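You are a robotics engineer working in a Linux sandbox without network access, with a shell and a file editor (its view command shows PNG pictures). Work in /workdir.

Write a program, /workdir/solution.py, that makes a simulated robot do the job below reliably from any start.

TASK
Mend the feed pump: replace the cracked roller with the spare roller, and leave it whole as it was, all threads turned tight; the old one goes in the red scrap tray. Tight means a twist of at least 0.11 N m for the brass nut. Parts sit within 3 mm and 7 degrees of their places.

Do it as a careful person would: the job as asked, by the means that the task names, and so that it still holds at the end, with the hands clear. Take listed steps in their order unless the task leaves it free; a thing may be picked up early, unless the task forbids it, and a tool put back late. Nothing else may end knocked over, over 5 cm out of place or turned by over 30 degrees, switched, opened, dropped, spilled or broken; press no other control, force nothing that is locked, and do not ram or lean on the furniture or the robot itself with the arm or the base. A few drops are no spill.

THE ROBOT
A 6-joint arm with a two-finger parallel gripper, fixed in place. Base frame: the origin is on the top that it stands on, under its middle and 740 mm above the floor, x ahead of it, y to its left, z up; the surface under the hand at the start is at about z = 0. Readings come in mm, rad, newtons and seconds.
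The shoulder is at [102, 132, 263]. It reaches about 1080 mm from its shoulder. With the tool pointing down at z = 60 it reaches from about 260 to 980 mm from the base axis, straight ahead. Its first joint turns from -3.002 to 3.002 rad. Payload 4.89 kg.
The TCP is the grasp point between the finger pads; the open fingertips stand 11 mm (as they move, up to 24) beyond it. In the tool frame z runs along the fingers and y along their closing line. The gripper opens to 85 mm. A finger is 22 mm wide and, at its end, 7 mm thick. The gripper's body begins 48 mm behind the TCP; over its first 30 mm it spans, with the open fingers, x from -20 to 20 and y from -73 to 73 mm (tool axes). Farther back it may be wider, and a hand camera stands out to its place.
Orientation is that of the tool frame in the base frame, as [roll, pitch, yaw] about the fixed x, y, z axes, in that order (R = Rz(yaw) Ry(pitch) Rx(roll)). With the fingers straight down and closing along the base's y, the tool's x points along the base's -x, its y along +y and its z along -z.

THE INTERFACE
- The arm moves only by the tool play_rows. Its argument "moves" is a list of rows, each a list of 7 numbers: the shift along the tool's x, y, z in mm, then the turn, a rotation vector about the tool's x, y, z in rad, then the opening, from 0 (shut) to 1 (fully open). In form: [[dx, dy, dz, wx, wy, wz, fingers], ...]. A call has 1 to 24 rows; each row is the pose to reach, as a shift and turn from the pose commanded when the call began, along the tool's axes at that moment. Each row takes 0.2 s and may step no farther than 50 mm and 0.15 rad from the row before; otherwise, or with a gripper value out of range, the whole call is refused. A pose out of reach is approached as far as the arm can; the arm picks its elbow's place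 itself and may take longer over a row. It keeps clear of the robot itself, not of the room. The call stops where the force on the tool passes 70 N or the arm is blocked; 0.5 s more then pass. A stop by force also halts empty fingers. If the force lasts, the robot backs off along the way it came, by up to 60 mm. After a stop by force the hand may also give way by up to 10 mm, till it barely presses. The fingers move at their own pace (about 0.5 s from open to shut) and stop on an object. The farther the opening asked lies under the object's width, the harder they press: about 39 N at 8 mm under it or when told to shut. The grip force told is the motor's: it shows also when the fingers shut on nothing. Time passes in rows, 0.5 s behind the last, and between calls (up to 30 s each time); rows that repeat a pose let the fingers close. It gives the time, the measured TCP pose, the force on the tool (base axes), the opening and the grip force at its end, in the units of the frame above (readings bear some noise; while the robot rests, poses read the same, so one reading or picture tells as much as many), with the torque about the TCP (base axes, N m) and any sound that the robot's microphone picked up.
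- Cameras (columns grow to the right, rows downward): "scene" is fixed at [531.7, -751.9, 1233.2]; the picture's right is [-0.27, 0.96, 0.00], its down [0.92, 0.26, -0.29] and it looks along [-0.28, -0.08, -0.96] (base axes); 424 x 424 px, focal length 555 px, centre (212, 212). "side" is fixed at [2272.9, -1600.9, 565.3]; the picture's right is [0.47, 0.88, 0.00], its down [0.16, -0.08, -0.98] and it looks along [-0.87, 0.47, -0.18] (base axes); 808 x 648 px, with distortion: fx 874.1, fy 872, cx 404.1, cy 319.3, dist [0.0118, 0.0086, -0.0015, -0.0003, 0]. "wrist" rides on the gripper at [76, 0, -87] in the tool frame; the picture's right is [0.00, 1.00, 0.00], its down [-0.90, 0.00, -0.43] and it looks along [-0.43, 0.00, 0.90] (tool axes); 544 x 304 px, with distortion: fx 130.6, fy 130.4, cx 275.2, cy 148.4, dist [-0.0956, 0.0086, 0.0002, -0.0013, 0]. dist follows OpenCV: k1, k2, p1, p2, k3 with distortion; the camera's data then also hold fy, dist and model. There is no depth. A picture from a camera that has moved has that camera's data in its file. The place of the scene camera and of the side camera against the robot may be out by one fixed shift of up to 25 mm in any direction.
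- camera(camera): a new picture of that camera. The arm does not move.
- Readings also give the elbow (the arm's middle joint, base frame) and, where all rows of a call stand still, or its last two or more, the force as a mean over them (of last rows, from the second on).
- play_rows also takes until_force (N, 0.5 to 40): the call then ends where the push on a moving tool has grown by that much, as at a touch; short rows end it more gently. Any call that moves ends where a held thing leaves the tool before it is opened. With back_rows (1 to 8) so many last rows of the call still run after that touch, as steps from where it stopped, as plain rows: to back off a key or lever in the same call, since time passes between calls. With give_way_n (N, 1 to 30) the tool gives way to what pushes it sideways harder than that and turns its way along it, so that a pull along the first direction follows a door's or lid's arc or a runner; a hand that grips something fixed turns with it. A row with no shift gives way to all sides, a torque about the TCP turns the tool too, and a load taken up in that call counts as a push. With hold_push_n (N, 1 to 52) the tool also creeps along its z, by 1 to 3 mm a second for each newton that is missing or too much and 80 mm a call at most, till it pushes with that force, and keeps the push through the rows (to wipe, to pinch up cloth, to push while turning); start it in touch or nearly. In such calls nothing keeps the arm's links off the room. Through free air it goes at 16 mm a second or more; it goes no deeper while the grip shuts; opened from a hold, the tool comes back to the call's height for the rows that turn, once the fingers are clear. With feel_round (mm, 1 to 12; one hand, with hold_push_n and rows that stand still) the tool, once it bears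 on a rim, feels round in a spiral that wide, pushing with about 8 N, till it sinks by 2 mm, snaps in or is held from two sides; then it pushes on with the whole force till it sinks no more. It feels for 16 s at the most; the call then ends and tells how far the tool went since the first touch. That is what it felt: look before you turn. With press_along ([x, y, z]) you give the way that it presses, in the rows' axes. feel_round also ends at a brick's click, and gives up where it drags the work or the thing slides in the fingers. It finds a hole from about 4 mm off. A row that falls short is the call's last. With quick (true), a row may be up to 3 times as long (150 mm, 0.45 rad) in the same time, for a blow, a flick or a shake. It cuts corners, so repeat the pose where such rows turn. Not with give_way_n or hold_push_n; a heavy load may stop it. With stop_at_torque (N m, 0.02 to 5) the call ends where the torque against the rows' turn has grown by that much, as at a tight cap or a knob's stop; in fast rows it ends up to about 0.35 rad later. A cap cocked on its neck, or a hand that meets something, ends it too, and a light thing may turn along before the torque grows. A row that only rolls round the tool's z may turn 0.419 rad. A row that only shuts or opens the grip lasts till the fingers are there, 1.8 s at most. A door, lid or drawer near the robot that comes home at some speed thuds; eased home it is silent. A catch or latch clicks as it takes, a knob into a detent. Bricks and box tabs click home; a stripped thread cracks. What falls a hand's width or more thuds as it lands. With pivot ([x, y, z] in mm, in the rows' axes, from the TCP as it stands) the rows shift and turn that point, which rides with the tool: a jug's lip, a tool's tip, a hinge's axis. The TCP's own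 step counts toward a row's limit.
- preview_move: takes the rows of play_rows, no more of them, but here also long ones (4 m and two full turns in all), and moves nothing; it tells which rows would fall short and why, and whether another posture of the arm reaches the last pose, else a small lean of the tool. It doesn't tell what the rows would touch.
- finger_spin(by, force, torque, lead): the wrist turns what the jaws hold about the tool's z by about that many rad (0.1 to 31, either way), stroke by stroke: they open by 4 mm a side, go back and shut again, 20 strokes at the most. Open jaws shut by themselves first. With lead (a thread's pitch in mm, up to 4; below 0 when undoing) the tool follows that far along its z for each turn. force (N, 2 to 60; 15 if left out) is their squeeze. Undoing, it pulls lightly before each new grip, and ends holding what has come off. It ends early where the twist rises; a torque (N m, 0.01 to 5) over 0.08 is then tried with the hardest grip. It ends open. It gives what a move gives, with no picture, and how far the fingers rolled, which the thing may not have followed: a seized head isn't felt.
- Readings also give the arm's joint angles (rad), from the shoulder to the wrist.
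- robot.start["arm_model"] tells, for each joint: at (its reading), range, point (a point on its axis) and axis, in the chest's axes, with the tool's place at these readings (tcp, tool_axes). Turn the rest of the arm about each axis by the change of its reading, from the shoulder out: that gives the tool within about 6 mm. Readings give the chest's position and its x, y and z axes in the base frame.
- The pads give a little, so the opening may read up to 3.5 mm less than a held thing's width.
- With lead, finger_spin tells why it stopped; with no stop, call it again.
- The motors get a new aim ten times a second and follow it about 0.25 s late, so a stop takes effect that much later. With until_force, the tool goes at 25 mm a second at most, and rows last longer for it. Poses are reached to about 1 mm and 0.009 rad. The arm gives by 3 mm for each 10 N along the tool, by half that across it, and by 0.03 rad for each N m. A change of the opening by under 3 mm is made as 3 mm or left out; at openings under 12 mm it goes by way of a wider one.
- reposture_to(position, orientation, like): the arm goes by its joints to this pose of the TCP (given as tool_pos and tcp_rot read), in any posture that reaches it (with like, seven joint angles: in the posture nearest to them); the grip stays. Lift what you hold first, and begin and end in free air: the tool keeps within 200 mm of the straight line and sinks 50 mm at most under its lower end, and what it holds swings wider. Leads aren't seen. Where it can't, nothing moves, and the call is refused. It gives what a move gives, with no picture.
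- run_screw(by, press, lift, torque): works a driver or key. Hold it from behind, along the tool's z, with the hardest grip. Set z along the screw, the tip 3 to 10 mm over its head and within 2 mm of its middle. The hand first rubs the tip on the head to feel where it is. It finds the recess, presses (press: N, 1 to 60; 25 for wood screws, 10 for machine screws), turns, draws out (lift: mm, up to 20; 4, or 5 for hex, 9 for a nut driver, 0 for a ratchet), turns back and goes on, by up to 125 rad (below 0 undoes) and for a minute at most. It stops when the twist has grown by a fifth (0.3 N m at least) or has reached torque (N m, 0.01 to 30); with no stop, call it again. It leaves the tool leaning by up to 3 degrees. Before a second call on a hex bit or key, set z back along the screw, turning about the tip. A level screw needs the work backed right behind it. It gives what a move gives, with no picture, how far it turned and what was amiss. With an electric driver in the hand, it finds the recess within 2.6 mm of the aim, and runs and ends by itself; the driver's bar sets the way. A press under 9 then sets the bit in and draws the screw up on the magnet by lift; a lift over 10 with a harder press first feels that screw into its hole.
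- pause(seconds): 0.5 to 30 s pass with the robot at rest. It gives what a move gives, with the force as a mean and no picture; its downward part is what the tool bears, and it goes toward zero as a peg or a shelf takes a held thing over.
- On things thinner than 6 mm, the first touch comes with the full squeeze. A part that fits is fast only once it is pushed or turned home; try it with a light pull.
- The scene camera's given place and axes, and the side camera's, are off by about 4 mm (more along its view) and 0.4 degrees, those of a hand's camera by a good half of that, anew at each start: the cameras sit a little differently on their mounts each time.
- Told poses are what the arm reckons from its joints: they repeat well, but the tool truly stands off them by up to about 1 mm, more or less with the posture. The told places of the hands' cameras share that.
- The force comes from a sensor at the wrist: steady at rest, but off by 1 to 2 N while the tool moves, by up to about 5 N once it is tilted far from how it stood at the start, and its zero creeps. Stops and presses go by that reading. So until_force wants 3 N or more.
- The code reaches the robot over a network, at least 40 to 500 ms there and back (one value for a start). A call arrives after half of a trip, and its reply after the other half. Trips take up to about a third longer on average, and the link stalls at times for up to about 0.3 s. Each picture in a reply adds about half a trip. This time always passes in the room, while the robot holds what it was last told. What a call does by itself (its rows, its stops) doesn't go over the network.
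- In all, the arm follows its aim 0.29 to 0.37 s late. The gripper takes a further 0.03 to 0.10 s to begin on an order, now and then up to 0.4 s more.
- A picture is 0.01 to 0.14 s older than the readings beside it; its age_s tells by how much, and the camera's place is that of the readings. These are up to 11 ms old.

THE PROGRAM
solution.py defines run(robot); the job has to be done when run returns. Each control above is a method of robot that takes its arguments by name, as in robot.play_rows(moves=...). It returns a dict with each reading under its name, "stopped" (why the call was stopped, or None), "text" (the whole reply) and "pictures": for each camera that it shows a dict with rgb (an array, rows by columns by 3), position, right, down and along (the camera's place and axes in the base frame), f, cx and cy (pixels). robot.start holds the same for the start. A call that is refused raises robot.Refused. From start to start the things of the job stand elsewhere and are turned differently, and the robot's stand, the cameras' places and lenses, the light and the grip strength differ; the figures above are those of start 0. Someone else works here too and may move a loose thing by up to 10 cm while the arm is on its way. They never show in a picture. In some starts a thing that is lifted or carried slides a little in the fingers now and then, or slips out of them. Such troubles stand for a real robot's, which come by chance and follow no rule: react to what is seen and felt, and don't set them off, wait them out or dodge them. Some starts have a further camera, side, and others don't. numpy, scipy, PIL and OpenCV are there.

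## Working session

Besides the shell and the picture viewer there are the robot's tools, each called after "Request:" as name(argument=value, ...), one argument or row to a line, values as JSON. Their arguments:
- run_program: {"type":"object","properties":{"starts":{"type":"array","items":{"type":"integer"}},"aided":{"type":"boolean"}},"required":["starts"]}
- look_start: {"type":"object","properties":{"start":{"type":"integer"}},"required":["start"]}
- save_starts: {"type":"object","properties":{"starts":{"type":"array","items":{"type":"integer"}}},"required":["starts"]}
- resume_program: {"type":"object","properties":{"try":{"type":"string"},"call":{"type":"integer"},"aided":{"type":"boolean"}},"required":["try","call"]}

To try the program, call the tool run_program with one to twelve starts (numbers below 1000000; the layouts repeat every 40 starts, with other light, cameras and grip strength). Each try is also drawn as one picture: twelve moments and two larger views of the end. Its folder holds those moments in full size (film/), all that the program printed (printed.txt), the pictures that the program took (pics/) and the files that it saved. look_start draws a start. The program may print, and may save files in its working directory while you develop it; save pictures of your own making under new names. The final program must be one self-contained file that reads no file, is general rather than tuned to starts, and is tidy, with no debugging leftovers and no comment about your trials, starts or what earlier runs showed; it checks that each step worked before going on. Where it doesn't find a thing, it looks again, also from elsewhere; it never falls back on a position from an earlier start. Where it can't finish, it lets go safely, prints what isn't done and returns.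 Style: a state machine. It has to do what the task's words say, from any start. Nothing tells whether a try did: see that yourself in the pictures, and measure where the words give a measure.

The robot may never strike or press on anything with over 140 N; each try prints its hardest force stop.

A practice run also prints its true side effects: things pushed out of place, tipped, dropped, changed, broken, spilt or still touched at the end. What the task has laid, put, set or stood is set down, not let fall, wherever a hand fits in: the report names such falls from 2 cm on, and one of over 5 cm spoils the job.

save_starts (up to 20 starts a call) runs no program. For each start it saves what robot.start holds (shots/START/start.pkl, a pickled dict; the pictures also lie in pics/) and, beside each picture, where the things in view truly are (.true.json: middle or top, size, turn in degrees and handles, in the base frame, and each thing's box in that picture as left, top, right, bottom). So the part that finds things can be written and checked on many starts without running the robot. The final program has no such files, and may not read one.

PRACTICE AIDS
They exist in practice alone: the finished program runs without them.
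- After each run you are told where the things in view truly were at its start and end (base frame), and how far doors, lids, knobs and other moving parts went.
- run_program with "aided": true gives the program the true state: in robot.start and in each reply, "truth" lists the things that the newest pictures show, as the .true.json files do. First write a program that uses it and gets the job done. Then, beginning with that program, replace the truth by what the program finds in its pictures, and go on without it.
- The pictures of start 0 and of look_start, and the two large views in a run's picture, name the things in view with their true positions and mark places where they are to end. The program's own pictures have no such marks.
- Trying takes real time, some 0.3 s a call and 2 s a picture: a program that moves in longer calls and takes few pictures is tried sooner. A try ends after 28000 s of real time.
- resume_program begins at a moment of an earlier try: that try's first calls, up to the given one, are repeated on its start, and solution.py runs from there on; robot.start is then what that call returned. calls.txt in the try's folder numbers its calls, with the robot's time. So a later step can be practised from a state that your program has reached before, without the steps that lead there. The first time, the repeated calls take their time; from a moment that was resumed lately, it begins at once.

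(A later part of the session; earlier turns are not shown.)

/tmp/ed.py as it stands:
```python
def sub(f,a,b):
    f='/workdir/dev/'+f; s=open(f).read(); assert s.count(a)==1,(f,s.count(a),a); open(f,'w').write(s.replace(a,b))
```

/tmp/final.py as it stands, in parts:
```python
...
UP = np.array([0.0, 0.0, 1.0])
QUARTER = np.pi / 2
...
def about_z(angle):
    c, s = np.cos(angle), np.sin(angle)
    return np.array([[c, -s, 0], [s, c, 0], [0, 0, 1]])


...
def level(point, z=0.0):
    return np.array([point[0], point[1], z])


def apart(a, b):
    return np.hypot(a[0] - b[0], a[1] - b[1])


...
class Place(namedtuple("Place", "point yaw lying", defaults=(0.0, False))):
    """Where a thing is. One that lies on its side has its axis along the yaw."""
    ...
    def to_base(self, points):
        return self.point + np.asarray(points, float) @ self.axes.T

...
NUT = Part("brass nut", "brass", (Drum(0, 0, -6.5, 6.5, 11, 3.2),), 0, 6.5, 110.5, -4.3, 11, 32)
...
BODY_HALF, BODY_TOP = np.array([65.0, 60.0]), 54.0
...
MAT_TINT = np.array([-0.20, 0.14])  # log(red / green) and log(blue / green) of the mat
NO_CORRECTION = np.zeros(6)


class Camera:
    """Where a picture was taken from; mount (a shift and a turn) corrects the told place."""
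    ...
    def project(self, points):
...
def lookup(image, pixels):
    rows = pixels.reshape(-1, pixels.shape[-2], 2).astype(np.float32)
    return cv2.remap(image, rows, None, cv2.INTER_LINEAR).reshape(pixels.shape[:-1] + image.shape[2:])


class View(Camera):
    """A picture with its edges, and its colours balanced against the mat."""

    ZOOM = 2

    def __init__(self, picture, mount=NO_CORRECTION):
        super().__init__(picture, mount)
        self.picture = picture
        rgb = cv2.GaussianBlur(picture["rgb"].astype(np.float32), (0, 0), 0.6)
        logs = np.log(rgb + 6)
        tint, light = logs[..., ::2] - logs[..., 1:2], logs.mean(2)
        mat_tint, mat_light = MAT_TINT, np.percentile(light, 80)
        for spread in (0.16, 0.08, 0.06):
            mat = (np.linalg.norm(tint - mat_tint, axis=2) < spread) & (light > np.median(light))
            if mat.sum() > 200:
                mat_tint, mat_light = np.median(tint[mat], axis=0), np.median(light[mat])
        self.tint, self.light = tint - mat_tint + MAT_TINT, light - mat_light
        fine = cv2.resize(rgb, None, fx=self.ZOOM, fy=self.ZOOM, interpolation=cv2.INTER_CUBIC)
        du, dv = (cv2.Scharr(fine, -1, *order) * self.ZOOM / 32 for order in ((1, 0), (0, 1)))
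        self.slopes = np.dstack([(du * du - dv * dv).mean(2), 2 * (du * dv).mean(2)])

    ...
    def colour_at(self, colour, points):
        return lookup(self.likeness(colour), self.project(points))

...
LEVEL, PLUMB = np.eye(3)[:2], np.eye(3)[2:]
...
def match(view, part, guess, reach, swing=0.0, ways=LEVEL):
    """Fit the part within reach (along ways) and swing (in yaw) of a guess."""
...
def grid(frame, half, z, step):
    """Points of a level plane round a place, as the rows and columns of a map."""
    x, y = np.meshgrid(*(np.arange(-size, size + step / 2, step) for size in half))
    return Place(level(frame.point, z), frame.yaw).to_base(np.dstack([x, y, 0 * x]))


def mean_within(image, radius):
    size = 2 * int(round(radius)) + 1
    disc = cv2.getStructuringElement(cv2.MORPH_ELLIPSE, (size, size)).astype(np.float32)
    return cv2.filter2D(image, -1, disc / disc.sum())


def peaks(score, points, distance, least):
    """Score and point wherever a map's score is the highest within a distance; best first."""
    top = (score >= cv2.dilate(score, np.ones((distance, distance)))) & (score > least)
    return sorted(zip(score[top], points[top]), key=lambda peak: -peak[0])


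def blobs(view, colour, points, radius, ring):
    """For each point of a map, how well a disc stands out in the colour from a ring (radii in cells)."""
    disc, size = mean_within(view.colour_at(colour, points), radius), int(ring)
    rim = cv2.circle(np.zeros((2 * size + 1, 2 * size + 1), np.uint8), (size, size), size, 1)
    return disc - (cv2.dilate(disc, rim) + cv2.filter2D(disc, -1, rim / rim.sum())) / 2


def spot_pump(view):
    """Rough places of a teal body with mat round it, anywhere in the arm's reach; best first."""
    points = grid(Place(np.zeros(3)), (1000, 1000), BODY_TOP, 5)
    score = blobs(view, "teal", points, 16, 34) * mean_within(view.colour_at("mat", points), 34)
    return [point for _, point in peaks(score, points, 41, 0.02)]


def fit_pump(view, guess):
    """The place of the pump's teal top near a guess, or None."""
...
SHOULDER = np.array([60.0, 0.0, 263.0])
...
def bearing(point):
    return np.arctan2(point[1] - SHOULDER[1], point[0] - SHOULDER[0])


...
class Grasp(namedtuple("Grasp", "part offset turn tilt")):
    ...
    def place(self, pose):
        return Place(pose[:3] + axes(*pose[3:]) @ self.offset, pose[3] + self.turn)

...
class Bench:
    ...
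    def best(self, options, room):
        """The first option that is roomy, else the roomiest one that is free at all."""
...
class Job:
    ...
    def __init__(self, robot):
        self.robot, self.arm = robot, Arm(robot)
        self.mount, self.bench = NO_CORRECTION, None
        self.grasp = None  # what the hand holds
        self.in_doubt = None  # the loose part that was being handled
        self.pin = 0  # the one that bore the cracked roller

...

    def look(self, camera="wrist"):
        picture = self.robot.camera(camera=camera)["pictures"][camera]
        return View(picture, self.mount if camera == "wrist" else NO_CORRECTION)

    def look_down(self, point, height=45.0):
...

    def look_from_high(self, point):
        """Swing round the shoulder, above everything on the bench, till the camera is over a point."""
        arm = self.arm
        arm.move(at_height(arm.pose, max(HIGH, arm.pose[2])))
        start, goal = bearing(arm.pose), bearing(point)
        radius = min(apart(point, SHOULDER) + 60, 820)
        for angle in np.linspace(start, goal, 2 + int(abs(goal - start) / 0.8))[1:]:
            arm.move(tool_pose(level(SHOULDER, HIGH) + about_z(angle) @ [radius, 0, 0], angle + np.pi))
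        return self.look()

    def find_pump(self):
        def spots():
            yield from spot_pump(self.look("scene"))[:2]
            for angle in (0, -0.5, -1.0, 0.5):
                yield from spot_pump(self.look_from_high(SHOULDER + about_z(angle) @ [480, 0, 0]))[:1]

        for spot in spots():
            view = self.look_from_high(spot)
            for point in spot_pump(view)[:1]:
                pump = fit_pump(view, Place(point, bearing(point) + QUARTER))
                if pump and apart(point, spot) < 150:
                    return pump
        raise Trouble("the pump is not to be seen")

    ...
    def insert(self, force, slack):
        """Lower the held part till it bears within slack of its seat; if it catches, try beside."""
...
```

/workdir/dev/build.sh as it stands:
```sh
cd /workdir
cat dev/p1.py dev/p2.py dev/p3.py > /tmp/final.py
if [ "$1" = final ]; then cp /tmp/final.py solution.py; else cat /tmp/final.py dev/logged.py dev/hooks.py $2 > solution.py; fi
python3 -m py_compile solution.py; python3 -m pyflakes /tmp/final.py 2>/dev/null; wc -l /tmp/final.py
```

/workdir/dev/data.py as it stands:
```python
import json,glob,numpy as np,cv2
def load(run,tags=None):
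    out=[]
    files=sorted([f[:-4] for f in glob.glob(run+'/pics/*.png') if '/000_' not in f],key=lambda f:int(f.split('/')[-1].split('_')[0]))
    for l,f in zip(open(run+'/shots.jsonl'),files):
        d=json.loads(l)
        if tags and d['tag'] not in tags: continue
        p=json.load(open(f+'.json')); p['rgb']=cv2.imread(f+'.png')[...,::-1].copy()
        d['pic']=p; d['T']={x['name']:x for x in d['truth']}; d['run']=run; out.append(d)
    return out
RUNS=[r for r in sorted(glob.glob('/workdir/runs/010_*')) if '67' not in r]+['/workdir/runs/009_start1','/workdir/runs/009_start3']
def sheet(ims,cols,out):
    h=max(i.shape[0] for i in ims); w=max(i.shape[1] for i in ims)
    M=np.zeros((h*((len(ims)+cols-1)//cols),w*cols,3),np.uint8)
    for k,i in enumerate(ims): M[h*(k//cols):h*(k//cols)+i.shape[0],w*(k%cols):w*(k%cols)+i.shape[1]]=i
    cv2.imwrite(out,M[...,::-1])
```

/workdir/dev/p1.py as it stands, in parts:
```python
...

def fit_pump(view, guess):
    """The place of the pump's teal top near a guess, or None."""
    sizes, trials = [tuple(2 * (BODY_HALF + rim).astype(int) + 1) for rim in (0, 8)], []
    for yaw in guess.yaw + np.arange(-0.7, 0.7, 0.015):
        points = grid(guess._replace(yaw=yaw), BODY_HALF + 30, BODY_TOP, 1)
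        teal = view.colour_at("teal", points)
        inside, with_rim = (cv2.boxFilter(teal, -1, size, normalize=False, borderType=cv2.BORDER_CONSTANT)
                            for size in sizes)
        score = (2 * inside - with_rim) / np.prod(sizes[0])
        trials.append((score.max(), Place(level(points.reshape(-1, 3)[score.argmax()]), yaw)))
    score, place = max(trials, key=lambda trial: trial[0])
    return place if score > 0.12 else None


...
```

View /tmp/a.png

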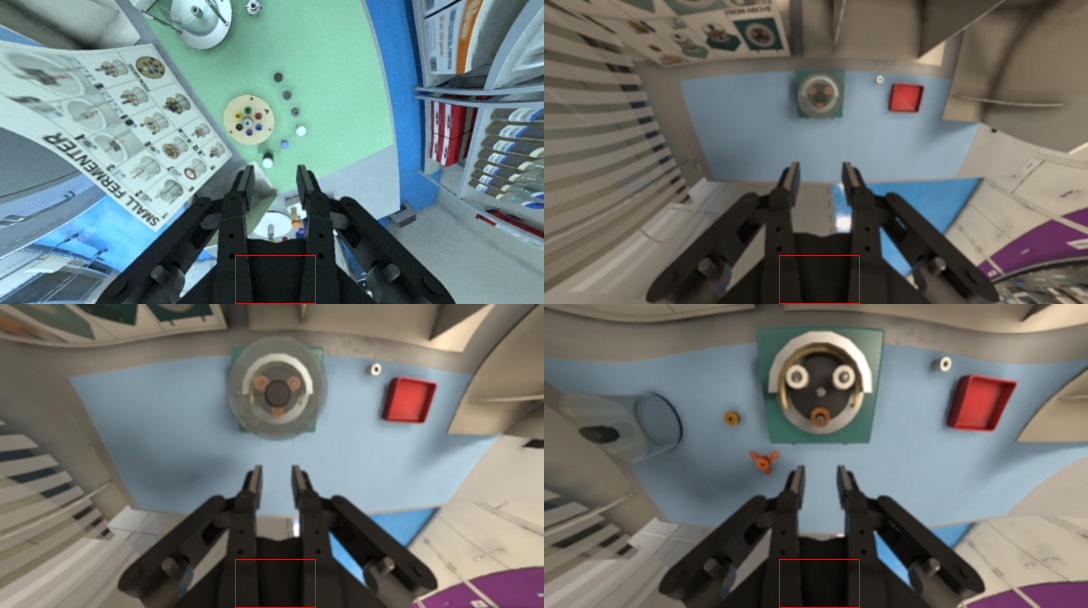

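```bash
cd /workdir; python3 - <<'E'
exec(open('/tmp/ed.py').read())
sub('p1.py','''    """A picture with its edges, and its colours balanced against the mat."""

    ZOOM = 2

    def __init__(self, picture, mount=NO_CORRECTION):
''','''    """A picture with its edges, and its colours balanced against the mat. Where the mat's tint
    in this camera is not yet known, the room as a whole is first taken for grey."""

    ZOOM = 2

    def __init__(self, picture, mount=NO_CORRECTION, mat_tint=None):
''')
sub('p1.py','''        mat_tint, mat_light = MAT_TINT, np.percentile(light, 80)
        for spread in (0.16, 0.08, 0.06):
''','''        mat_light = np.percentile(light, 80)
        if mat_tint is None:
            mat_tint = np.median(tint, axis=(0, 1)) + MAT_TINT
        for spread in (0.14, 0.1, 0.08, 0.06):
''')
sub('p1.py','''        self.tint, self.light = tint - mat_tint''','''        self.mat_tint = mat_tint
        self.tint, self.light = tint - mat_tint''')
E
sh dev/build.sh
cat > /tmp/wb4.py <<'E'
import sys,glob,json,pickle; sys.path.insert(0,'/workdir/dev')
from data import *
exec(open('/tmp/final.py').read())
np.set_printoptions(suppress=True,precision=2,linewidth=200)
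def pic(f):
    p=json.load(open(f[:-4]+'.json')); p['rgb']=cv2.imread(f)[...,::-1].copy(); return p
def truth(s):
    T={x['name']:x for x in json.load(open(f'/workdir/shots/{s%40}/pics/000_scene.true.json'))['things']}
    return Place(level(T['pump cover']['centre']),np.radians(T['pump cover']['yaw']))
def raw(p):
    rgb=cv2.GaussianBlur(p['rgb'].astype(np.float32),(0,0),0.6); L=np.log(rgb+6); return L[...,::2]-L[...,1:2]
def mat_true(p,F):
    tint=raw(p); q=Camera(p,NO_CORRECTION).project(F.to_base([[x,y,0] for x in (-330,-250,-180,130,180) for y in (-200,-130,-80,0)]))
    h,w=tint.shape[:2]; ok=(q[:,0]>2)&(q[:,0]<w-2)&(q[:,1]>2)&(q[:,1]<(h-2 if h>400 else 170))
    return np.median(lookup(tint,q[ok]),0) if ok.sum()>4 else np.zeros(2)*np.nan
files=[(int(f.split('/')[3]),f) for f in glob.glob('/workdir/shots/*/pics/000_scene.png')]+[(int(f.split('start')[1].split('/')[0]),f) for f in glob.glob('/workdir/runs/015*/pics/000_scene.png')]
bad=0
for s,f in sorted(files):
    F=truth(s); p=pic(f); v=View(p); S=[int(apart(q,F.point)) for q in spot_pump(v)[:3]]
    if not S or S[0]>40: print('scene',s,S,v.mat_tint,mat_true(p,F))
for f in sorted(glob.glob('/workdir/runs/015_start101/pics/*wrist.png'))[:8]:
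    p=pic(f); v=View(p); F=truth(101); print(f[-14:],v.mat_tint,mat_true(p,F),[int(apart(q,F.point)) for q in spot_pump(v)[:3]])
E
python3 /tmp/wb4.py
```

```text
1215 /tmp/final.py
scene 1 [56, 295, 430] [-0.21  0.19] [-0.21  0.2 ]
scene 2 [43, 335] [-0.21  0.14] [-0.22  0.14]
scene 7 [47, 1487, 249] [-0.25  0.2 ] [-0.25  0.2 ]
scene 8 [52, 1897, 1648] [-0.21  0.15] [-0.21  0.14]
scene 9 [56, 275] [-0.14  0.11] [-0.15  0.11]
scene 12 [43, 280] [-0.22  0.15] [-0.22  0.15]
scene 14 [67] [-0.2   0.17] [-0.2   0.17]
scene 21 [55, 1755, 251] [-0.06  0.02] [-0.06  0.02]
scene 23 [64] [-0.21  0.14] [-0.22  0.14]
scene 24 [63] [-0.18  0.13] [-0.2   0.13]
scene 26 [56, 289] [-0.23  0.18] [-0.24  0.18]
scene 27 [] [-0.37  0.18] [-0.2   0.18]
scene 29 [83, 253] [-0.15  0.07] [-0.15  0.07]
scene 32 [75] [-0.17  0.17] [-0.18  0.16]
scene 100 [42, 226] [-0.14  0.06] [-0.15  0.06]
scene 101 [70] [-0.2   0.14] [-0.21  0.14]
scene 105 [] [-0.35  0.19] [-0.17  0.13]
scene 106 [70, 287] [-0.13  0.1 ] [-0.14  0.1 ]
scene 107 [80, 268] [-0.2   0.13] [-0.22  0.13]
scene 201 [44] [-0.18  0.1 ] [-0.18  0.1 ]
scene 206 [78, 253] [-0.26  0.17] [-0.26  0.17]
scene 207 [56, 284] [-0.21  0.13] [-0.21  0.13]
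scene 209 [42, 291] [-0.14  0.07] [-0.16  0.07]
scene 210 [42, 1751, 264] [-0.2   0.16] [-0.21  0.17]
scene 213 [54, 1107, 1470] [-0.18  0.1 ] [-0.19  0.11]
scene 217 [47, 261] [-0.21  0.15] [-0.23  0.16]
scene 219 [49, 259] [-0.17  0.09] [-0.17  0.09]
/000_wrist.png [-0.53  0.12] [-0.15 -0.  ] []
/006_wrist.png [-0.39  0.23] [-0.39  0.23] [5, 264]
/011_wrist.png [-0.51  0.12] [nan nan] []
/015_wrist.png [-0.37  0.19] [nan nan] []
/019_wrist.png [-0.27  0.18] [-0.15 -0.01] [945, 1180, 656]
/022_wrist.png [-0.37  0.23] [-0.15 -0.  ] []
/026_wrist.png [-0.4   0.23] [-0.4   0.23] [559]
/036_wrist.png [-0.39  0.23] [-0.4   0.23] [5, 268]
```

```bash
cd /workdir; cat runs/015_start101/printed.txt; grep -n -B4 "fell short" runs/015_start101/trace.txt | cut -c1-220 | head -30
```

```text
Could not find the pump, the tray and the spare roller: the arm fell short of its goal
Could not find the pump, the tray and the spare roller: the arm fell short of its goal
Could not find the pump, the tray and the spare roller: the pump is not to be seen
Could not find the pump, the tray and the spare roller: the pump is not to be seen
Could not find the pump, the tray and the spare roller: the arm fell short of its goal
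Could not let go safely: the arm fell short of its goal
Not done: find the pump, the tray and the spare roller; measure the wrist camera's mount; take the cover off; unscrew the brass nut; lift the retainer off; put the cracked roller in the scrap tray; fit the spare roller; put the retainer back; screw the brass nut on tight; press the cover home; take the hand clear
25-24 play10  t44 p[-93.6, -717.8, 339.4] F[0.3, 0.1, 0.3] Tz0.0 w41.9 J-0.188 T0.00  
26-      {'out of reach, approached as far as the arm can': "row 7 (row 7: the arm would meet the robot's body; short by 33.0 mm and 0.052 rad)"}
27-25 play4  t45 p[-93.2, -717.8, 339.5] F[0.3, 0.2, 0.3] Tz0.0 w41.9 J-0.188 T0.00  
28-      {'out of reach, approached as far as the arm can': "row 1 (row 1: the arm would meet the robot's body; short by 35.0 mm and 0.052 rad)"}
29:   # TROUBLE the arm fell short of its goal
--
55-49 play10  t87 p[-96.6, -720.7, 340.4] F[0.4, 0.2, 0.3] Tz-0.01 w41.9 J-0.18 T0.00  
56-      {'out of reach, approached as far as the arm can': "row 6 (row 6: the arm would meet the robot's body; short by 6.0 mm and 0.0 rad)"}
57-50 play4  t88 p[-96.1, -721.0, 340.3] F[0.4, -0.2, 0.3] Tz-0.01 w41.9 J-0.18 T0.00  
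58-      {'out of reach, approached as far as the arm can': "row 1 (row 1: the arm would meet the robot's body; short by 39.0 mm and 0.052 rad)"}
59:   # TROUBLE the arm fell short of its goal
--
159-142 play9  t264 p[-88.1, -713.8, 340.6] F[0.1, -0.1, -0.1] Tz-0.01 w41.9 J-0.185 T0.00  
160-      {'out of reach, approached as far as the arm can': "row 6 (row 6: the arm would meet the robot's body; short by 7.0 mm and 0.017 rad)"}
161-143 play4  t265 p[-88.0, -713.8, 340.5] F[0.2, 0.1, 0.0] Tz-0.01 w41.9 J-0.185 T0.00  
162-      {'out of reach, approached as far as the arm can': "row 1 (row 1: the arm would meet the robot's body; short by 31.0 mm and 0.035 rad)"}
163:   # TROUBLE the arm fell short of its goal
--
165-144 play2  t266 p[-88.2, -713.7, 343.3] F[-0.4, 0.1, 0.2] Tz-0.01 w41.9 J-0.185 T0.00  
166-      {'out of reach, approached as far as the arm can': "row 1 (row 1: the arm would meet the robot's body; short by 22.0 mm and 0.0 rad)"}
167-145 play2  t267 p[-88.2, -713.7, 343.2] F[-0.5, 0.2, 0.2] Tz-0.01 w41.9 J-0.185 T0.00  
168-      {'out of reach, approached as far as the arm can': "row 1 (row 1: the arm would meet the robot's body; short by 24.0 mm and 0.0 rad)"}
169:   # TROUBLE the arm fell short of its goal
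```

```bash
cd /workdir; git status 2>/dev/null | head -3; grep -n "mat_tint" dev/p1.py | head; python3 - <<'E'
import json,numpy as np
A=[]
for s in range(40):
    T={x['name']:x for x in json.load(open(f'/workdir/shots/{s}/pics/000_scene.true.json'))['things']}
    c=np.array(T['pump cover']['centre'][:2])-[60,0]; A.append([np.arctan2(c[1],c[0]),np.hypot(*c),*T['pump cover']['centre'][:2]])
print(np.percentile(A,[0,10,50,90,100],axis=0).round(2))
E
```

```text
191:    def __init__(self, picture, mount=NO_CORRECTION, mat_tint=None):
198:        if mat_tint is None:
199:            mat_tint = np.median(tint, axis=(0, 1)) + MAT_TINT
201:            mat = (np.linalg.norm(tint - mat_tint, axis=2) < spread) & (light > np.median(light))
203:                mat_tint, mat_light = np.median(tint[mat], axis=0), np.median(light[mat])
204:        self.mat_tint = mat_tint
205:        self.tint, self.light = tint - mat_tint + MAT_TINT, light - mat_light
[[-1.5000e+00  6.7581e+02  1.1500e+02 -7.6000e+02]
 [-1.4300e+00  7.1798e+02  1.6500e+02 -7.6000e+02]
 [-1.3700e+00  7.6460e+02  2.1500e+02 -7.6000e+02]
 [-2.3000e-01  7.6806e+02  7.2850e+02 -1.5000e+02]
 [ 2.3000e-01  7.7564e+02  7.6000e+02  1.6500e+02]]
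```

```bash
cd /workdir; python3 - <<'E'
exec(open('/tmp/ed.py').read())
sub('p1.py','''    """A picture with its edges, and its colours balanced against the mat. Where the mat's tint
    in this camera is not yet known, the room as a whole is first taken for grey."""

    ZOOM = 2

    def __init__(self, picture, mount=NO_CORRECTION, mat_tint=None):
''','''    """A picture with its edges, and its colours balanced against the mat, whose tint is roughly given."""

    ZOOM = 2

    def __init__(self, picture, mount, mat_tint):
''')
sub('p1.py','''        if mat_tint is None:
            mat_tint = np.median(tint, axis=(0, 1)) + MAT_TINT
        for spread in (0.14, 0.1, 0.08, 0.06):
''','''        for spread in (0.12, 0.08, 0.06):
''')
sub('p1.py','''NO_CORRECTION = np.zeros(6)
''','''CASTS = np.outer((0, 1, -1, 2, -2, 3), (-0.12, 0.07))  # by which a camera may tint it, cool or warm
NO_CORRECTION = np.zeros(6)
''')
sub('p1.py','''def spot_pump(view):
    """Rough places of a teal body with mat round it, anywhere in the arm's reach; best first."""
    points = grid(Place(np.zeros(3)), (1000, 1000), BODY_TOP, 5)
    score = blobs(view, "teal", points, 16, 34) * mean_within(view.colour_at("mat", points), 34)
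    return [point for _, point in peaks(score, points, 41, 0.02)]
''','''def spot_pump(picture):
    """Rough places of a teal body with mat round it, anywhere ahead of the robot, best first;
    and the picture under the colour balance that shows them best."""
    points, trials = grid(Place(np.array([550.0, 0, 0])), (500, 1000), BODY_TOP, 5), []
    for cast in CASTS:
        view = View(picture, NO_CORRECTION, MAT_TINT + cast)
        score = blobs(view, "teal", points, 16, 34) * mean_within(view.colour_at("mat", points), 34)
        trials.append((score, view))
    score, view = max(trials, key=lambda trial: trial[0].max())
    return [point for _, point in peaks(score, points, 41, 0.02)], view
''')
sub('p3.py','''        self.mount, self.bench = NO_CORRECTION, None
''','''        self.mount, self.mat_tint, self.bench = NO_CORRECTION, MAT_TINT, None
''')
sub('p3.py','''    def look(self, camera="wrist"):
        picture = self.robot.camera(camera=camera)["pictures"][camera]
        return View(picture, self.mount if camera == "wrist" else NO_CORRECTION)
''','''    def picture(self, camera="wrist"):
        return self.robot.camera(camera=camera)["pictures"][camera]

    def look(self):
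        return View(self.picture(), self.mount, self.mat_tint)
''')
sub('p3.py','''    def look_from_high(self, point):
''','''    def picture_from_high(self, point):
''')
sub('p3.py','''angle + np.pi))
        return self.look()
''','''angle + np.pi))
        return self.picture()
''')
sub('p3.py','''            yield from spot_pump(self.look("scene"))[:2]
            for angle in (0, -0.5, -1.0, 0.5):
                yield from spot_pump(self.look_from_high(SHOULDER + about_z(angle) @ [480, 0, 0]))[:1]

        for spot in spots():
            view = self.look_from_high(spot)
            for point in spot_pump(view)[:1]:
                pump = fit_pump(view, Place(point, bearing(point) + QUARTER))
                if pump and apart(point, spot) < 150:
                    return pump
''','''            yield from spot_pump(self.picture("scene"))[0][:2]
            for angle in (-1.4, -0.9, -0.4, 0.1, 0.6):
                yield from spot_pump(self.picture_from_high(SHOULDER + about_z(angle) @ [760, 0, 0]))[0][:1]

        for spot in spots():
            points, view = spot_pump(self.picture_from_high(spot))
            for point in points[:2]:
                pump = apart(point, spot) < 150 and fit_pump(view, Place(point, bearing(point) + QUARTER))
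                if pump:
                    self.mat_tint = view.mat_tint
                    return pump
''')
E
sh dev/build.sh
cat > /tmp/wb4.py <<'E'
import sys,glob,json,pickle,time; sys.path.insert(0,'/workdir/dev')
from data import *
exec(open('/tmp/final.py').read())
np.set_printoptions(suppress=True,precision=2,linewidth=200)
def pic(f):
    p=json.load(open(f[:-4]+'.json')); p['rgb']=cv2.imread(f)[...,::-1].copy(); return p
def truth(s):
    T={x['name']:x for x in json.load(open(f'/workdir/shots/{s%40}/pics/000_scene.true.json'))['things']}
    return Place(level(T['pump cover']['centre']),np.radians(T['pump cover']['yaw']))
files=[(int(f.split('/')[3]),f) for f in glob.glob('/workdir/shots/*/pics/000_scene.png')]+[(int(f.split('start')[1].split('/')[0]),f) for f in glob.glob('/workdir/runs/015*/pics/000_scene.png')]
t0=time.time()
for s,f in sorted(files):
    F=truth(s); p=pic(f); P,v=spot_pump(p); S=[int(apart(q,F.point)) for q in P[:3]]
    if not S or S[0]>100: print('scene',s,S,v.mat_tint)
print((time.time()-t0)/len(files))
rng=np.random.default_rng(0); bad=0;n=0
for r in sorted(glob.glob('/workdir/runs/01[2-5]_*')):
    s=int(r.split('start')[1]); F=truth(s)
    f=sorted(glob.glob(r+'/pics/*wrist.png'))[1]; p=pic(f)
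    for k in range(3):
        g=np.array([-0.12,0.07])*rng.uniform(-2,2.5)*(k>0)+rng.normal(0,0.04,2)*(k>0)
        q=dict(p,rgb=np.clip(p['rgb']*np.exp([g[0],0,g[1]]),0,255).astype(np.uint8))
        P,v=spot_pump(q); b=P and fit_pump(v,Place(P[0],bearing(P[0])+QUARTER)); n+=1
        if k==0: t=v.mat_tint
        if not b or apart(b.point,F.point)>15 or np.abs(v.mat_tint-g-t).max()>0.05: print(r[-9:],g,t,v.mat_tint,[int(apart(x,F.point)) for x in P[:3]],b and apart(b.point,F.point)); bad+=1
print(bad,n)
E
python3 /tmp/wb4.py
```

```text
1221 /tmp/final.py
scene 3 [969, 11, 773] [0.01 0.  ]
scene 10 [533, 728, 615] [-0.01 -0.01]
scene 16 [378, 5, 496] [ 0.01 -0.07]
scene 30 [376, 25] [ 0.02 -0.08]
scene 37 [952, 20, 667] [-0.   -0.03]
scene 101 [385, 321, 35] [-0.   -0.03]
scene 201 [387, 65, 423] [ 0.03 -0.08]
scene 204 [955, 15, 682] [ 0.05 -0.1 ]
scene 213 [1595, 32, 385] [ 0.04 -0.09]
scene 216 [941, 15, 720] [ 0.04 -0.03]
0.6205163444791522
2_start14 [-0.  0.] [-0.   -0.01] [-0.   -0.01] [646, 280, 5] 608.3051959378745
2_start14 [ 0.21 -0.12] [-0.   -0.01] [-0.02  0.05] [5] 3.121585935399231
2_start14 [-0.05  0.02] [-0.   -0.01] [-0.06  0.01] [646, 288, 5] 608.0232321562709
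2_start17 [-0.  0.] [-0.   -0.04] [-0.   -0.04] [603, 334, 135] 632.7030555846906
2_start17 [-0.23  0.08] [-0.   -0.04] [-0.23  0.04] [592, 334, 135] 622.6559881241
2_start17 [ 0.12 -0.1 ] [-0.   -0.04] [-0.08  0.03] [7] 4.094482810589215
2_start19 [ 0. -0.] [-0.02  0.  ] [-0.02  0.  ] [613, 296, 172] 650.1443061753953
2_start19 [ 0.15 -0.09] [-0.02  0.  ] [ 0.11 -0.08] [607, 300, 152] 644.4291134634794
2_start19 [-0.09  0.02] [-0.02  0.  ] [-0.1   0.01] [605, 65, 310] 621.2137485041069
2_start28 [-0.  0.] [ 0.04 -0.06] [ 0.04 -0.06] [524, 208, 601] 516.4482986884345
2_start28 [-0.14  0.07] [ 0.04 -0.06] [-0.1 -0. ] [517, 208, 612] 548.1635244572378
2_start28 [-0.14  0.1 ] [ 0.04 -0.06] [-0.1   0.03] [514, 612, 221] 515.1343190311514
2_start30 [-0.  0.] [-0.02 -0.01] [-0.02 -0.01] [614, 227] 576.5703946367327
2_start30 [-0.    0.03] [-0.02 -0.01] [-0.02  0.02] [603, 244] 626.6387904718348
2_start30 [-0.05  0.06] [-0.02 -0.01] [-0.07  0.04] [603, 234] 565.6846696569011
2_start33 [0. 0.] [ 0.04 -0.06] [ 0.04 -0.06] [342, 712, 143] 367.65148909373545
2_start33 [ 0.25 -0.1 ] [ 0.04 -0.06] [0.09 0.01] [5] 6.405708066965451
2_start33 [ 0.11 -0.04] [ 0.04 -0.06] [-0.04  0.07] [5] 6.405708066965451
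2_start35 [0. 0.] [-0.02 -0.05] [-0.02 -0.05] [695, 711, 338] 728.4086648302127
2_start35 [-0.24  0.08] [-0.02 -0.05] [0.04 0.  ] [507, 325, 275] 492.93359645166794
2_start35 [-0.03  0.06] [-0.02 -0.05] [-0.05  0.  ] [693, 634, 331] 725.4236844533505
12_start8 [0. 0.] [-0.02 -0.03] [-0.02 -0.03] [659, 713, 211] 692.6223596966065
12_start8 [ 0.19 -0.05] [-0.02 -0.03] [ 0.15 -0.08] [717, 648, 211] 689.8736096062297
12_start8 [ 0.19 -0.08] [-0.02 -0.03] [ 0.11 -0.05] [726, 477, 551] 739.3389720045433
3_start14 [0. 0.] [-0.   -0.01] [-0.   -0.01] [646, 5, 280] 608.5962142184916
3_start14 [-0.32  0.21] [-0.   -0.01] [-0.31  0.18] [629, 284, 7] 590.7864742898851
3_start14 [-0.09  0.11] [-0.   -0.01] [-0.09  0.08] [635, 298, 5] 595.3579926294397
3_start20 [-0.  0.] [ 0.05 -0.11] [ 0.05 -0.11] [638, 321, 207] 671.8022745255128
3_start20 [-0.12  0.11] [ 0.05 -0.11] [-0.06 -0.01] [321, 574, 166] 347.6383679763659
3_start20 [-0.18  0.16] [ 0.05 -0.11] [-0.12  0.02] [574, 329, 207] 582.8318190838735
3_start28 [ 0. -0.] [ 0.04 -0.06] [ 0.04 -0.06] [521, 212, 610] 551.739809452961
3_start28 [-0.27  0.2 ] [ 0.04 -0.06] [-0.22  0.13] [517, 217, 621] 493.45285503106516
3_start28 [-0.26  0.09] [ 0.04 -0.06] [0.04 0.  ] [496, 487, 606] 530.9327292317938
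3_start30 [0. 0.] [-0.02 -0.01] [-0.02 -0.01] [614, 217] 576.5703946367327
3_start30 [ 0.05 -0.02] [-0.02 -0.01] [ 0.03 -0.03] [601, 237] 569.7639960056938
3_start30 [-0.29  0.18] [-0.02 -0.01] [-0.3   0.16] [610, 244] 640.135860680893
3_start33 [0. 0.] [ 0.04 -0.06] [ 0.04 -0.06] [350, 718, 143] 366.8855847019211
3_start33 [ 0.23 -0.13] [ 0.04 -0.06] [ 0.07 -0.02] [5] 6.405708066965451
3_start33 [-0.29  0.21] [ 0.04 -0.06] [-0.24  0.14] [345, 554, 152] 370.02882950006745
13_start8 [0. 0.] [-0.02 -0.03] [-0.02 -0.03] [691, 720, 211] 723.9253468637785
13_start8 [-0.25  0.17] [-0.02 -0.03] [-0.26  0.13] [704, 666, 212] 713.6409293729749
13_start8 [ 0.1  -0.09] [-0.02 -0.03] [ 0.07 -0.12] [686, 720, 211] 720.1506171276071
4_start11 [0. 0.] [ 0.05 -0.1 ] [ 0.05 -0.1 ] [599, 85, 299] 626.319470810209
4_start11 [-0.1  -0.01] [ 0.05 -0.1 ] [-0.05 -0.11] [594, 299, 100] 589.3567619163885
4_start11 [0.1 0. ] [ 0.05 -0.1 ] [ 0.14 -0.09] [599, 292, 100] 626.319470810209
4_start12 [0. 0.] [ 0.01 -0.02] [ 0.01 -0.02] [605, 303, 202] 563.5825915572552
4_start12 [-0.15  0.08] [ 0.01 -0.02] [-0.14  0.06] [605, 539, 303] 563.7254091876781
4_start12 [ 0.18 -0.08] [ 0.01 -0.02] [-0.03  0.07] [7, 202] 3.4974319409927817
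4_start14 [ 0. -0.] [-0.   -0.01] [-0.   -0.01] [646, 280, 5] 608.3051959378745
4_start14 [-0.21  0.09] [-0.   -0.01] [-0.21  0.07] [639, 283, 5] 603.8790275284355
4_start14 [ 0.19 -0.11] [-0.   -0.01] [-0.04  0.06] [5] 3.121585935399231
4_start17 [-0.  0.] [-0.   -0.04] [-0.   -0.04] [603, 338, 90] 632.251343314669
4_start17 [-0.21  0.13] [-0.   -0.04] [-0.21  0.08] [588, 338, 135] 626.0253962623583
4_start17 [-0.09  0.02] [-0.   -0.04] [-0.09 -0.03] [588, 338, 95] 564.4242554251132
4_start35 [-0.  0.] [-0.02 -0.05] [-0.02 -0.05] [700, 693, 338] 675.6241031292473
4_start35 [-0.23  0.14] [-0.02 -0.05] [-0.24  0.09] [695, 333, 700] 661.7119147095642
4_start35 [0.12 0.01] [-0.02 -0.05] [ 0.09 -0.05] [695, 695, 338] 727.0046401597394
14_start5 [0. 0.] [-0.04 -0.01] [-0.04 -0.01] [628, 315, 100] 665.0634957208639
14_start5 [-0.1   0.06] [-0.04 -0.01] [-0.14  0.05] [605, 314, 162] 565.2500979382023
14_start5 [-0.12  0.02] [-0.04 -0.01] [-0.17  0.01] [623, 315, 152] 584.0893344831737
14_start6 [ 0. -0.] [ 0.01 -0.01] [ 0.01 -0.01] [586, 341, 545] 569.8495787911785
14_start6 [ 0.14 -0.1 ] [ 0.01 -0.01] [-0.06  0.06] [7, 207] 3.3262836519158037
14_start6 [-0.08  0.09] [ 0.01 -0.01] [-0.12  0.14] [572, 417, 545] 545.0003898817437
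14_start9 [-0.  0.] [ 0.04 -0.08] [ 0.04 -0.08] [721, 204, 300] 747.8988144390796
14_start9 [-0.25  0.17] [ 0.04 -0.08] [-0.19  0.08] [631, 314, 204] 658.5754771428425
14_start9 [-0.11  0.05] [ 0.04 -0.08] [-0.07 -0.03] [636, 306, 204] 659.7014435774569
_start100 [0. 0.] [ 0.06 -0.11] [ 0.06 -0.11] [602, 321, 201] 596.1061635404819
_start100 [ 0.11 -0.14] [ 0.06 -0.11] [-0.04 -0.07] [0] 4.000000000000036
_start100 [-0.25  0.14] [ 0.06 -0.11] [-0.18  0.02] [578, 321, 201] 584.967582454139
_start101 [ 0. -0.] [-0.19  0.06] [-0.19  0.06] [682, 341, 183] 716.1847378783687
_start101 [ 0.2  -0.02] [-0.19  0.06] [-0.    0.04] [658, 334, 183] 690.2028660940589
_start101 [0.01 0.  ] [-0.19  0.06] [-0.19  0.06] [682, 337, 183] 716.1847378783687
_start102 [-0.  0.] [ 0.02 -0.03] [ 0.02 -0.03] [609, 329, 160] 636.8554444265505
_start102 [ 0.32 -0.12] [ 0.02 -0.03] [0.14 0.02] [0] 3.6055512754639576
_start102 [-0.05  0.04] [ 0.02 -0.03] [-0.03  0.  ] [606, 329, 155] 623.7421385855353
_start103 [0. 0.] [ 0.03 -0.08] [ 0.03 -0.08] [724, 203, 331] 742.2452397188989
_start103 [-0.05 -0.02] [ 0.03 -0.08] [-0.03 -0.08] [568, 210, 376] 596.2727524241651
_start103 [-0.13  0.09] [ 0.03 -0.08] [-0.1  0. ] [584, 203, 719] 557.1637650137711
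_start104 [-0.  0.] [ 0.03 -0.06] [ 0.03 -0.06] [634, 0] 665.332477915346
_start104 [-0.32  0.04] [ 0.03 -0.06] [-0.41  0.11] [0] 5.099019513592791
_start104 [-0.15  0.1 ] [ 0.03 -0.06] [-0.12  0.04] [620, 0, 302] 654.2334733654881
_start105 [-0.  0.] [-0.02  0.01] [-0.02  0.01] [620, 5, 140] 637.358210549501
_start105 [0.02 0.08] [-0.02  0.01] [-0.01  0.09] [611, 5, 137] 616.5350868950925
_start105 [-0.23  0.11] [-0.02  0.01] [-0.25  0.12] [611, 5, 306] 621.5024972514407
_start106 [0. 0.] [-0.01 -0.03] [-0.01 -0.03] [673, 5, 328] 697.080725334901
_start106 [-0.15  0.08] [-0.01 -0.03] [-0.16  0.04] [664, 5, 328] 696.3352547341236
_start106 [-0.22  0.2 ] [-0.01 -0.03] [-0.23  0.16] [648, 328, 5] 680.5189058952004
_start107 [ 0. -0.] [-0.01 -0.04] [-0.01 -0.04] [647, 314, 0] 608.8199835440821
_start107 [0.02 0.02] [-0.01 -0.04] [ 0.01 -0.03] [642, 314, 0] 604.1084947210132
_start107 [-0.23  0.07] [-0.01 -0.04] [-0.23  0.02] [641, 314, 0] 602.1452701403485
_start108 [0. 0.] [-0.   -0.09] [-0.   -0.09] [542, 248, 69] 562.9547629679222
_start108 [-0.04 -0.05] [-0.   -0.09] [ 0.01 -0.04] [487, 461, 381] 488.9206916769243
_start108 [-0.03 -0.01] [-0.   -0.09] [-0.03 -0.1 ] [771, 542, 210] 810.499485288046
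_start109 [0. 0.] [-0.01 -0.01] [-0.01 -0.01] [626, 325, 209] 585.7033427797622
_start109 [ 0.07 -0.07] [-0.01 -0.01] [ 0.06 -0.08] [619, 325, 561] 578.034449157767
_start109 [ 0.19 -0.15] [-0.01 -0.01] [-0.02 -0.  ] [6, 202] 1.0960239639517892
96 96
```

```bash
cd /workdir; python3 - <<'E'
exec(open('/tmp/ed.py').read())
sub('p1.py','''    """A picture with its edges, and its colours balanced against the mat, whose tint is roughly given."""

    ZOOM = 2

    def __init__(self, picture, mount, mat_tint):
''','''    """A picture with its edges, and its colours balanced against the mat. Where the mat's tint
    in this camera is not yet known, the room as a whole is first taken for grey."""

    ZOOM = 2

    def __init__(self, picture, mount=NO_CORRECTION, mat_tint=None):
''')
sub('p1.py','''        for spread in (0.12, 0.08, 0.06):
''','''        if mat_tint is None:
            mat_tint = np.median(tint, axis=(0, 1)) + MAT_TINT
        for spread in (0.14, 0.08, 0.06):
''')
sub('p1.py','''CASTS = np.outer((0, 1, -1, 2, -2, 3), (-0.12, 0.07))  # by which a camera may tint it, cool or warm
''','')
s=open('dev/p1.py').read(); a=s.index('def spot_pump'); b=s.index('def fit_pump')
open('dev/p1.py','w').write(s[:a]+'''def spot_pump(view):
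    """Rough places of a teal body with mat round it, anywhere ahead of the robot; best first."""
    points = grid(Place(np.array([550.0, 0, 0])), (500, 1000), BODY_TOP, 5)
    score = blobs(view, "teal", points, 16, 34) * mean_within(view.colour_at("mat", points), 34)
    return [point for _, point in peaks(score, points, 41, 0.02)]


'''+s[b:])
sub('p3.py','''NO_CORRECTION, MAT_TINT, None
''','''NO_CORRECTION, None, None
''')
sub('p3.py','''    def picture(self, camera="wrist"):
        return self.robot.camera(camera=camera)["pictures"][camera]

    def look(self):
        return View(self.picture(), self.mount, self.mat_tint)
''','''    def picture(self, camera):
        return self.robot.camera(camera=camera)["pictures"][camera]

    def look(self):
        return View(self.picture("wrist"), self.mount, self.mat_tint)
''')
sub('p3.py','''    def picture_from_high(self, point):
''','''    def look_from_high(self, point):
''')
sub('p3.py','''angle + np.pi))
        return self.picture()
''','''angle + np.pi))
        return self.look()
''')
s=open('dev/p3.py').read(); a=s.index('            yield from spot_pump(self.picture("scene"))'); b=s.index('            for point in points[:2]')
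open('dev/p3.py','w').write(s[:a]+'''            scene = self.picture("scene")
            for tint in (MAT_TINT, None):
                yield from spot_pump(View(scene, mat_tint=tint))[:2]
            for angle in (-1.4, -0.9, -0.4, 0.1, 0.6):
                yield from spot_pump(self.look_from_high(SHOULDER + about_z(angle) @ [760, 0, 0]))[:1]

        for spot in spots():
            view = self.look_from_high(spot)
'''+s[b:].replace('points[:2]','spot_pump(view)[:2]',1))
E
sh dev/build.sh
sed -i 's/P,v=spot_pump(p);/v=View(p,mat_tint=MAT_TINT); P=spot_pump(v);/; s/P,v=spot_pump(q);/v=View(q); P=spot_pump(v);/' /tmp/wb4.py; python3 /tmp/wb4.py | tail -30
```

```text
1220 /tmp/final.py
scene 21 [] [-0.2   0.14]
0.10378602572849818
0 96
```

```bash
cd /workdir; python3 - <<'E'
exec(open('/tmp/ed.py').read())
sub('p1.py','for spread in (0.14, 0.08, 0.06)','for spread in (0.16, 0.08, 0.06)')
E
sh dev/build.sh; python3 /tmp/wb4.py | tail -5
cat >> dev/data.py <<'E'
import re
def mount_of(run):
    m=re.findall(r'# MOUNT (\[.*?\]) (\[.*?\])',open(run+'/trace.txt').read())
    return np.array(eval(m[-1][0])+list(np.radians(eval(m[-1][1])))) if m else None
E
cat > /tmp/nh.py <<'E'
import sys; sys.path.insert(0,'/workdir/dev')
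from data import *
exec(open('/tmp/final.py').read())
np.set_printoptions(suppress=True,precision=2,linewidth=200)
for r in sorted(glob.glob('/workdir/runs/01[2-5]_*')):
    m=mount_of(r)
    if m is None: continue
    D=load(r); N=[d for d in D if d['tag']=='fit_nut']
    if len(N)<2 or not any(d['tag']=='fit_cover' for d in D): continue
    tint=View(D[1]['pic']).mat_tint
    a,b=[View(d['pic'],m,tint) for d in N[-2:]]
    g=Place(level(b.eye,NUT.seat)); c=np.array(N[-1]['T']['brass nut']['centre'])
    top=match(b,NUT,Place(level(c,NUT.seat)),8)
    s=match(a,NUT,top.place,8,ways=PLUMB)
    up=match(a,NUT,top.place._replace(point=top.place.point-7*UP),8,ways=PLUMB)
    print(r[-12:],'top',top.place.point-c,f'{top.edge:.2f} {top.colour:.2f}','h',round(s.place.point[2]-NUT.seat,1),f'{s.edge:.2f} {s.colour:.2f}',round(up.place.point[2]-NUT.seat,1),'true',c[2], (a.eye-c).round())
E
python3 /tmp/nh.py
```

```text
1220 /tmp/final.py
0.11095490796225412
0 96
/012_start17 top [  0.97   4.87 103.5 ] 0.07 0.00 h 1.4 0.14 0.00 1.0 true 7.0 [ 81. 134. 217.]
/012_start19 top [ -4.16   2.13 103.5 ] 0.11 0.00 h 5.0 0.06 0.00 -7.7 true 7.0 [-162.   78.  221.]
/012_start35 top [  1.94   1.91 103.5 ] 0.12 0.00 h 7.3 0.08 0.00 -1.3 true 7.0 [-149.  -74.  218.]
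/013_start14 top [ -1.96  -4.87 103.5 ] 0.06 0.13 h -5.2 0.05 0.00 -11.0 true 7.0 [144.  38. 222.]
/013_start20 top [  2.03   4.99 103.5 ] 0.07 0.14 h 1.3 0.08 0.00 -11.7 true 7.0 [142.  32. 220.]
/013_start28 top [  5.05  -2.99 103.5 ] 0.10 0.00 h 8.0 0.10 0.00 -6.4 true 7.0 [-144.   18.  218.]
/013_start30 top [  8.08  -3.95 103.5 ] 0.07 0.00 h -4.6 0.07 0.00 -4.6 true 7.0 [142.  35. 219.]
/013_start33 top [ -1.91  -4.01 103.5 ] 0.06 0.07 h 1.8 0.05 0.00 -8.4 true 7.0 [149.  34. 219.]
/014_start35 top [ -1.92  -7.91 103.5 ] 0.10 0.06 h -0.9 0.06 0.00 -0.9 true 7.0 [ 76. 120. 218.]
s/014_start5 top [ -6.1   -1.85 103.5 ] 0.08 0.14 h 4.4 0.07 0.00 0.3 true 7.0 [139.  40. 225.]
s/014_start6 top [ -5.08  -7.92 103.5 ] 0.08 0.07 h 1.8 0.06 0.00 -11.4 true 7.0 [ 64. 130. 221.]
015_start100 top [  7.9    1.06 103.5 ] 0.06 0.07 h -7.3 0.05 0.00 -15.4 true 7.0 [140.  35. 218.]
015_start102 top [  2.01   5.98 103.5 ] 0.05 0.14 h -0.0 0.07 0.00 -15.2 true 7.0 [139.  41. 225.]
015_start104 top [  0.31   8.28 103.5 ] 0.09 0.00 h -4.6 0.07 0.00 -4.6 true 7.0 [ 83. 118. 225.]
015_start105 top [ -7.   -7.  103.5] 0.06 0.06 h -3.5 0.06 0.00 -14.4 true 7.0 [160.  34. 220.]
015_start106 top [  5.15   1.22 103.5 ] 0.14 0.00 h -6.9 0.06 0.00 -6.9 true 7.0 [119.  99. 221.]
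015_start107 top [  4.93  -0.34 103.5 ] 0.12 0.00 h -7.2 0.04 0.00 -11.2 true 7.0 [141.  79. 220.]
015_start108 top [ -7.98  -3.85 103.5 ] 0.07 0.21 h 4.2 0.07 0.00 -9.6 true 7.0 [-140.    2.  220.]
015_start109 top [  2.06  -0.01 103.5 ] 0.09 0.00 h 6.8 0.06 0.00 -0.8 true 7.0 [-143.  -55.  219.]
```

```bash
cd /workdir; python3 - <<'E'
s=open('/tmp/nh.py').read()
s=s.replace("N=[d for d in D if d['tag']=='fit_nut']","N=D[:([d['tag'] for d in D]+['fit_cover']).index('fit_cover')]")
open('/tmp/nh.py','w').write(s)
E
python3 /tmp/nh.py
```

```text
/012_start17 top [ 0.24 -0.58  0.5 ] 0.60 1.00 h 0.6 0.40 1.00 0.6 true 110.0 [-11.  72. 135.]
/012_start19 top [1.01 0.18 0.5 ] 0.57 1.00 h -1.8 0.40 1.00 -1.8 true 110.0 [-11.  76. 140.]
/012_start35 top [-0.21 -0.02  0.5 ] 0.57 1.00 h -0.3 0.41 1.00 -0.3 true 110.0 [-57.  45. 136.]
/013_start14 top [ 0.18 -0.43  0.5 ] 0.58 1.00 h -0.1 0.40 1.00 -0.1 true 110.0 [ -9.  76. 140.]
/013_start20 top [-0.15 -0.09  0.5 ] 0.54 1.00 h -2.7 0.42 1.00 -2.7 true 110.0 [ -8.  74. 141.]
/013_start28 top [0.74 1.17 0.5 ] 0.55 1.00 h -1.6 0.31 1.00 -1.6 true 110.0 [-38.  64. 136.]
/013_start30 top [0.3  0.46 0.5 ] 0.59 1.00 h -0.6 0.44 1.00 -0.6 true 110.0 [-12.  75. 136.]
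/013_start33 top [0.51 0.36 0.5 ] 0.58 1.00 h -2.0 0.44 1.00 -2.0 true 110.0 [ -9.  75. 136.]
/014_start35 top [-1.17  0.04  0.5 ] 0.60 1.00 h -0.6 0.38 1.00 -0.6 true 110.0 [-64.  37. 133.]
s/014_start5 top [0.43 0.61 0.5 ] 0.57 1.00 h 0.5 0.40 1.00 0.5 true 110.0 [ -4.  78. 142.]
s/014_start6 top [-0.82 -0.33  0.5 ] 0.57 1.00 h 0.6 0.40 1.00 0.6 true 110.0 [-61.  48. 138.]
015_start100 top [ 0.52 -1.01  0.5 ] 0.61 1.00 h -2.6 0.46 1.00 -2.6 true 110.0 [-17.  72. 139.]
015_start102 top [-0.75 -0.71  0.5 ] 0.61 1.00 h 2.0 0.42 1.00 2.0 true 110.0 [ -5.  75. 142.]
015_start104 top [0.67 0.73 0.5 ] 0.54 1.00 h -4.3 0.29 1.00 -4.3 true 110.0 [-37.  68. 146.]
015_start105 top [-0.67  0.39  0.5 ] 0.60 1.00 h -2.3 0.49 1.00 -2.3 true 110.0 [ -3.  75. 138.]
015_start106 top [ 1.23 -0.05  0.5 ] 0.59 1.00 h 0.4 0.44 1.00 0.4 true 110.0 [-11.  76. 138.]
015_start107 top [ 0.4  -0.21  0.5 ] 0.60 1.00 h 0.9 0.41 1.00 0.9 true 110.0 [  5.  77. 136.]
015_start108 top [-0.58 -0.02  0.5 ] 0.56 1.00 h -0.3 0.34 1.00 -0.3 true 110.0 [-25.  72. 136.]
015_start109 top [0.2  0.79 0.5 ] 0.58 1.00 h 0.3 0.41 1.00 0.3 true 110.0 [-64.  43. 136.]
```

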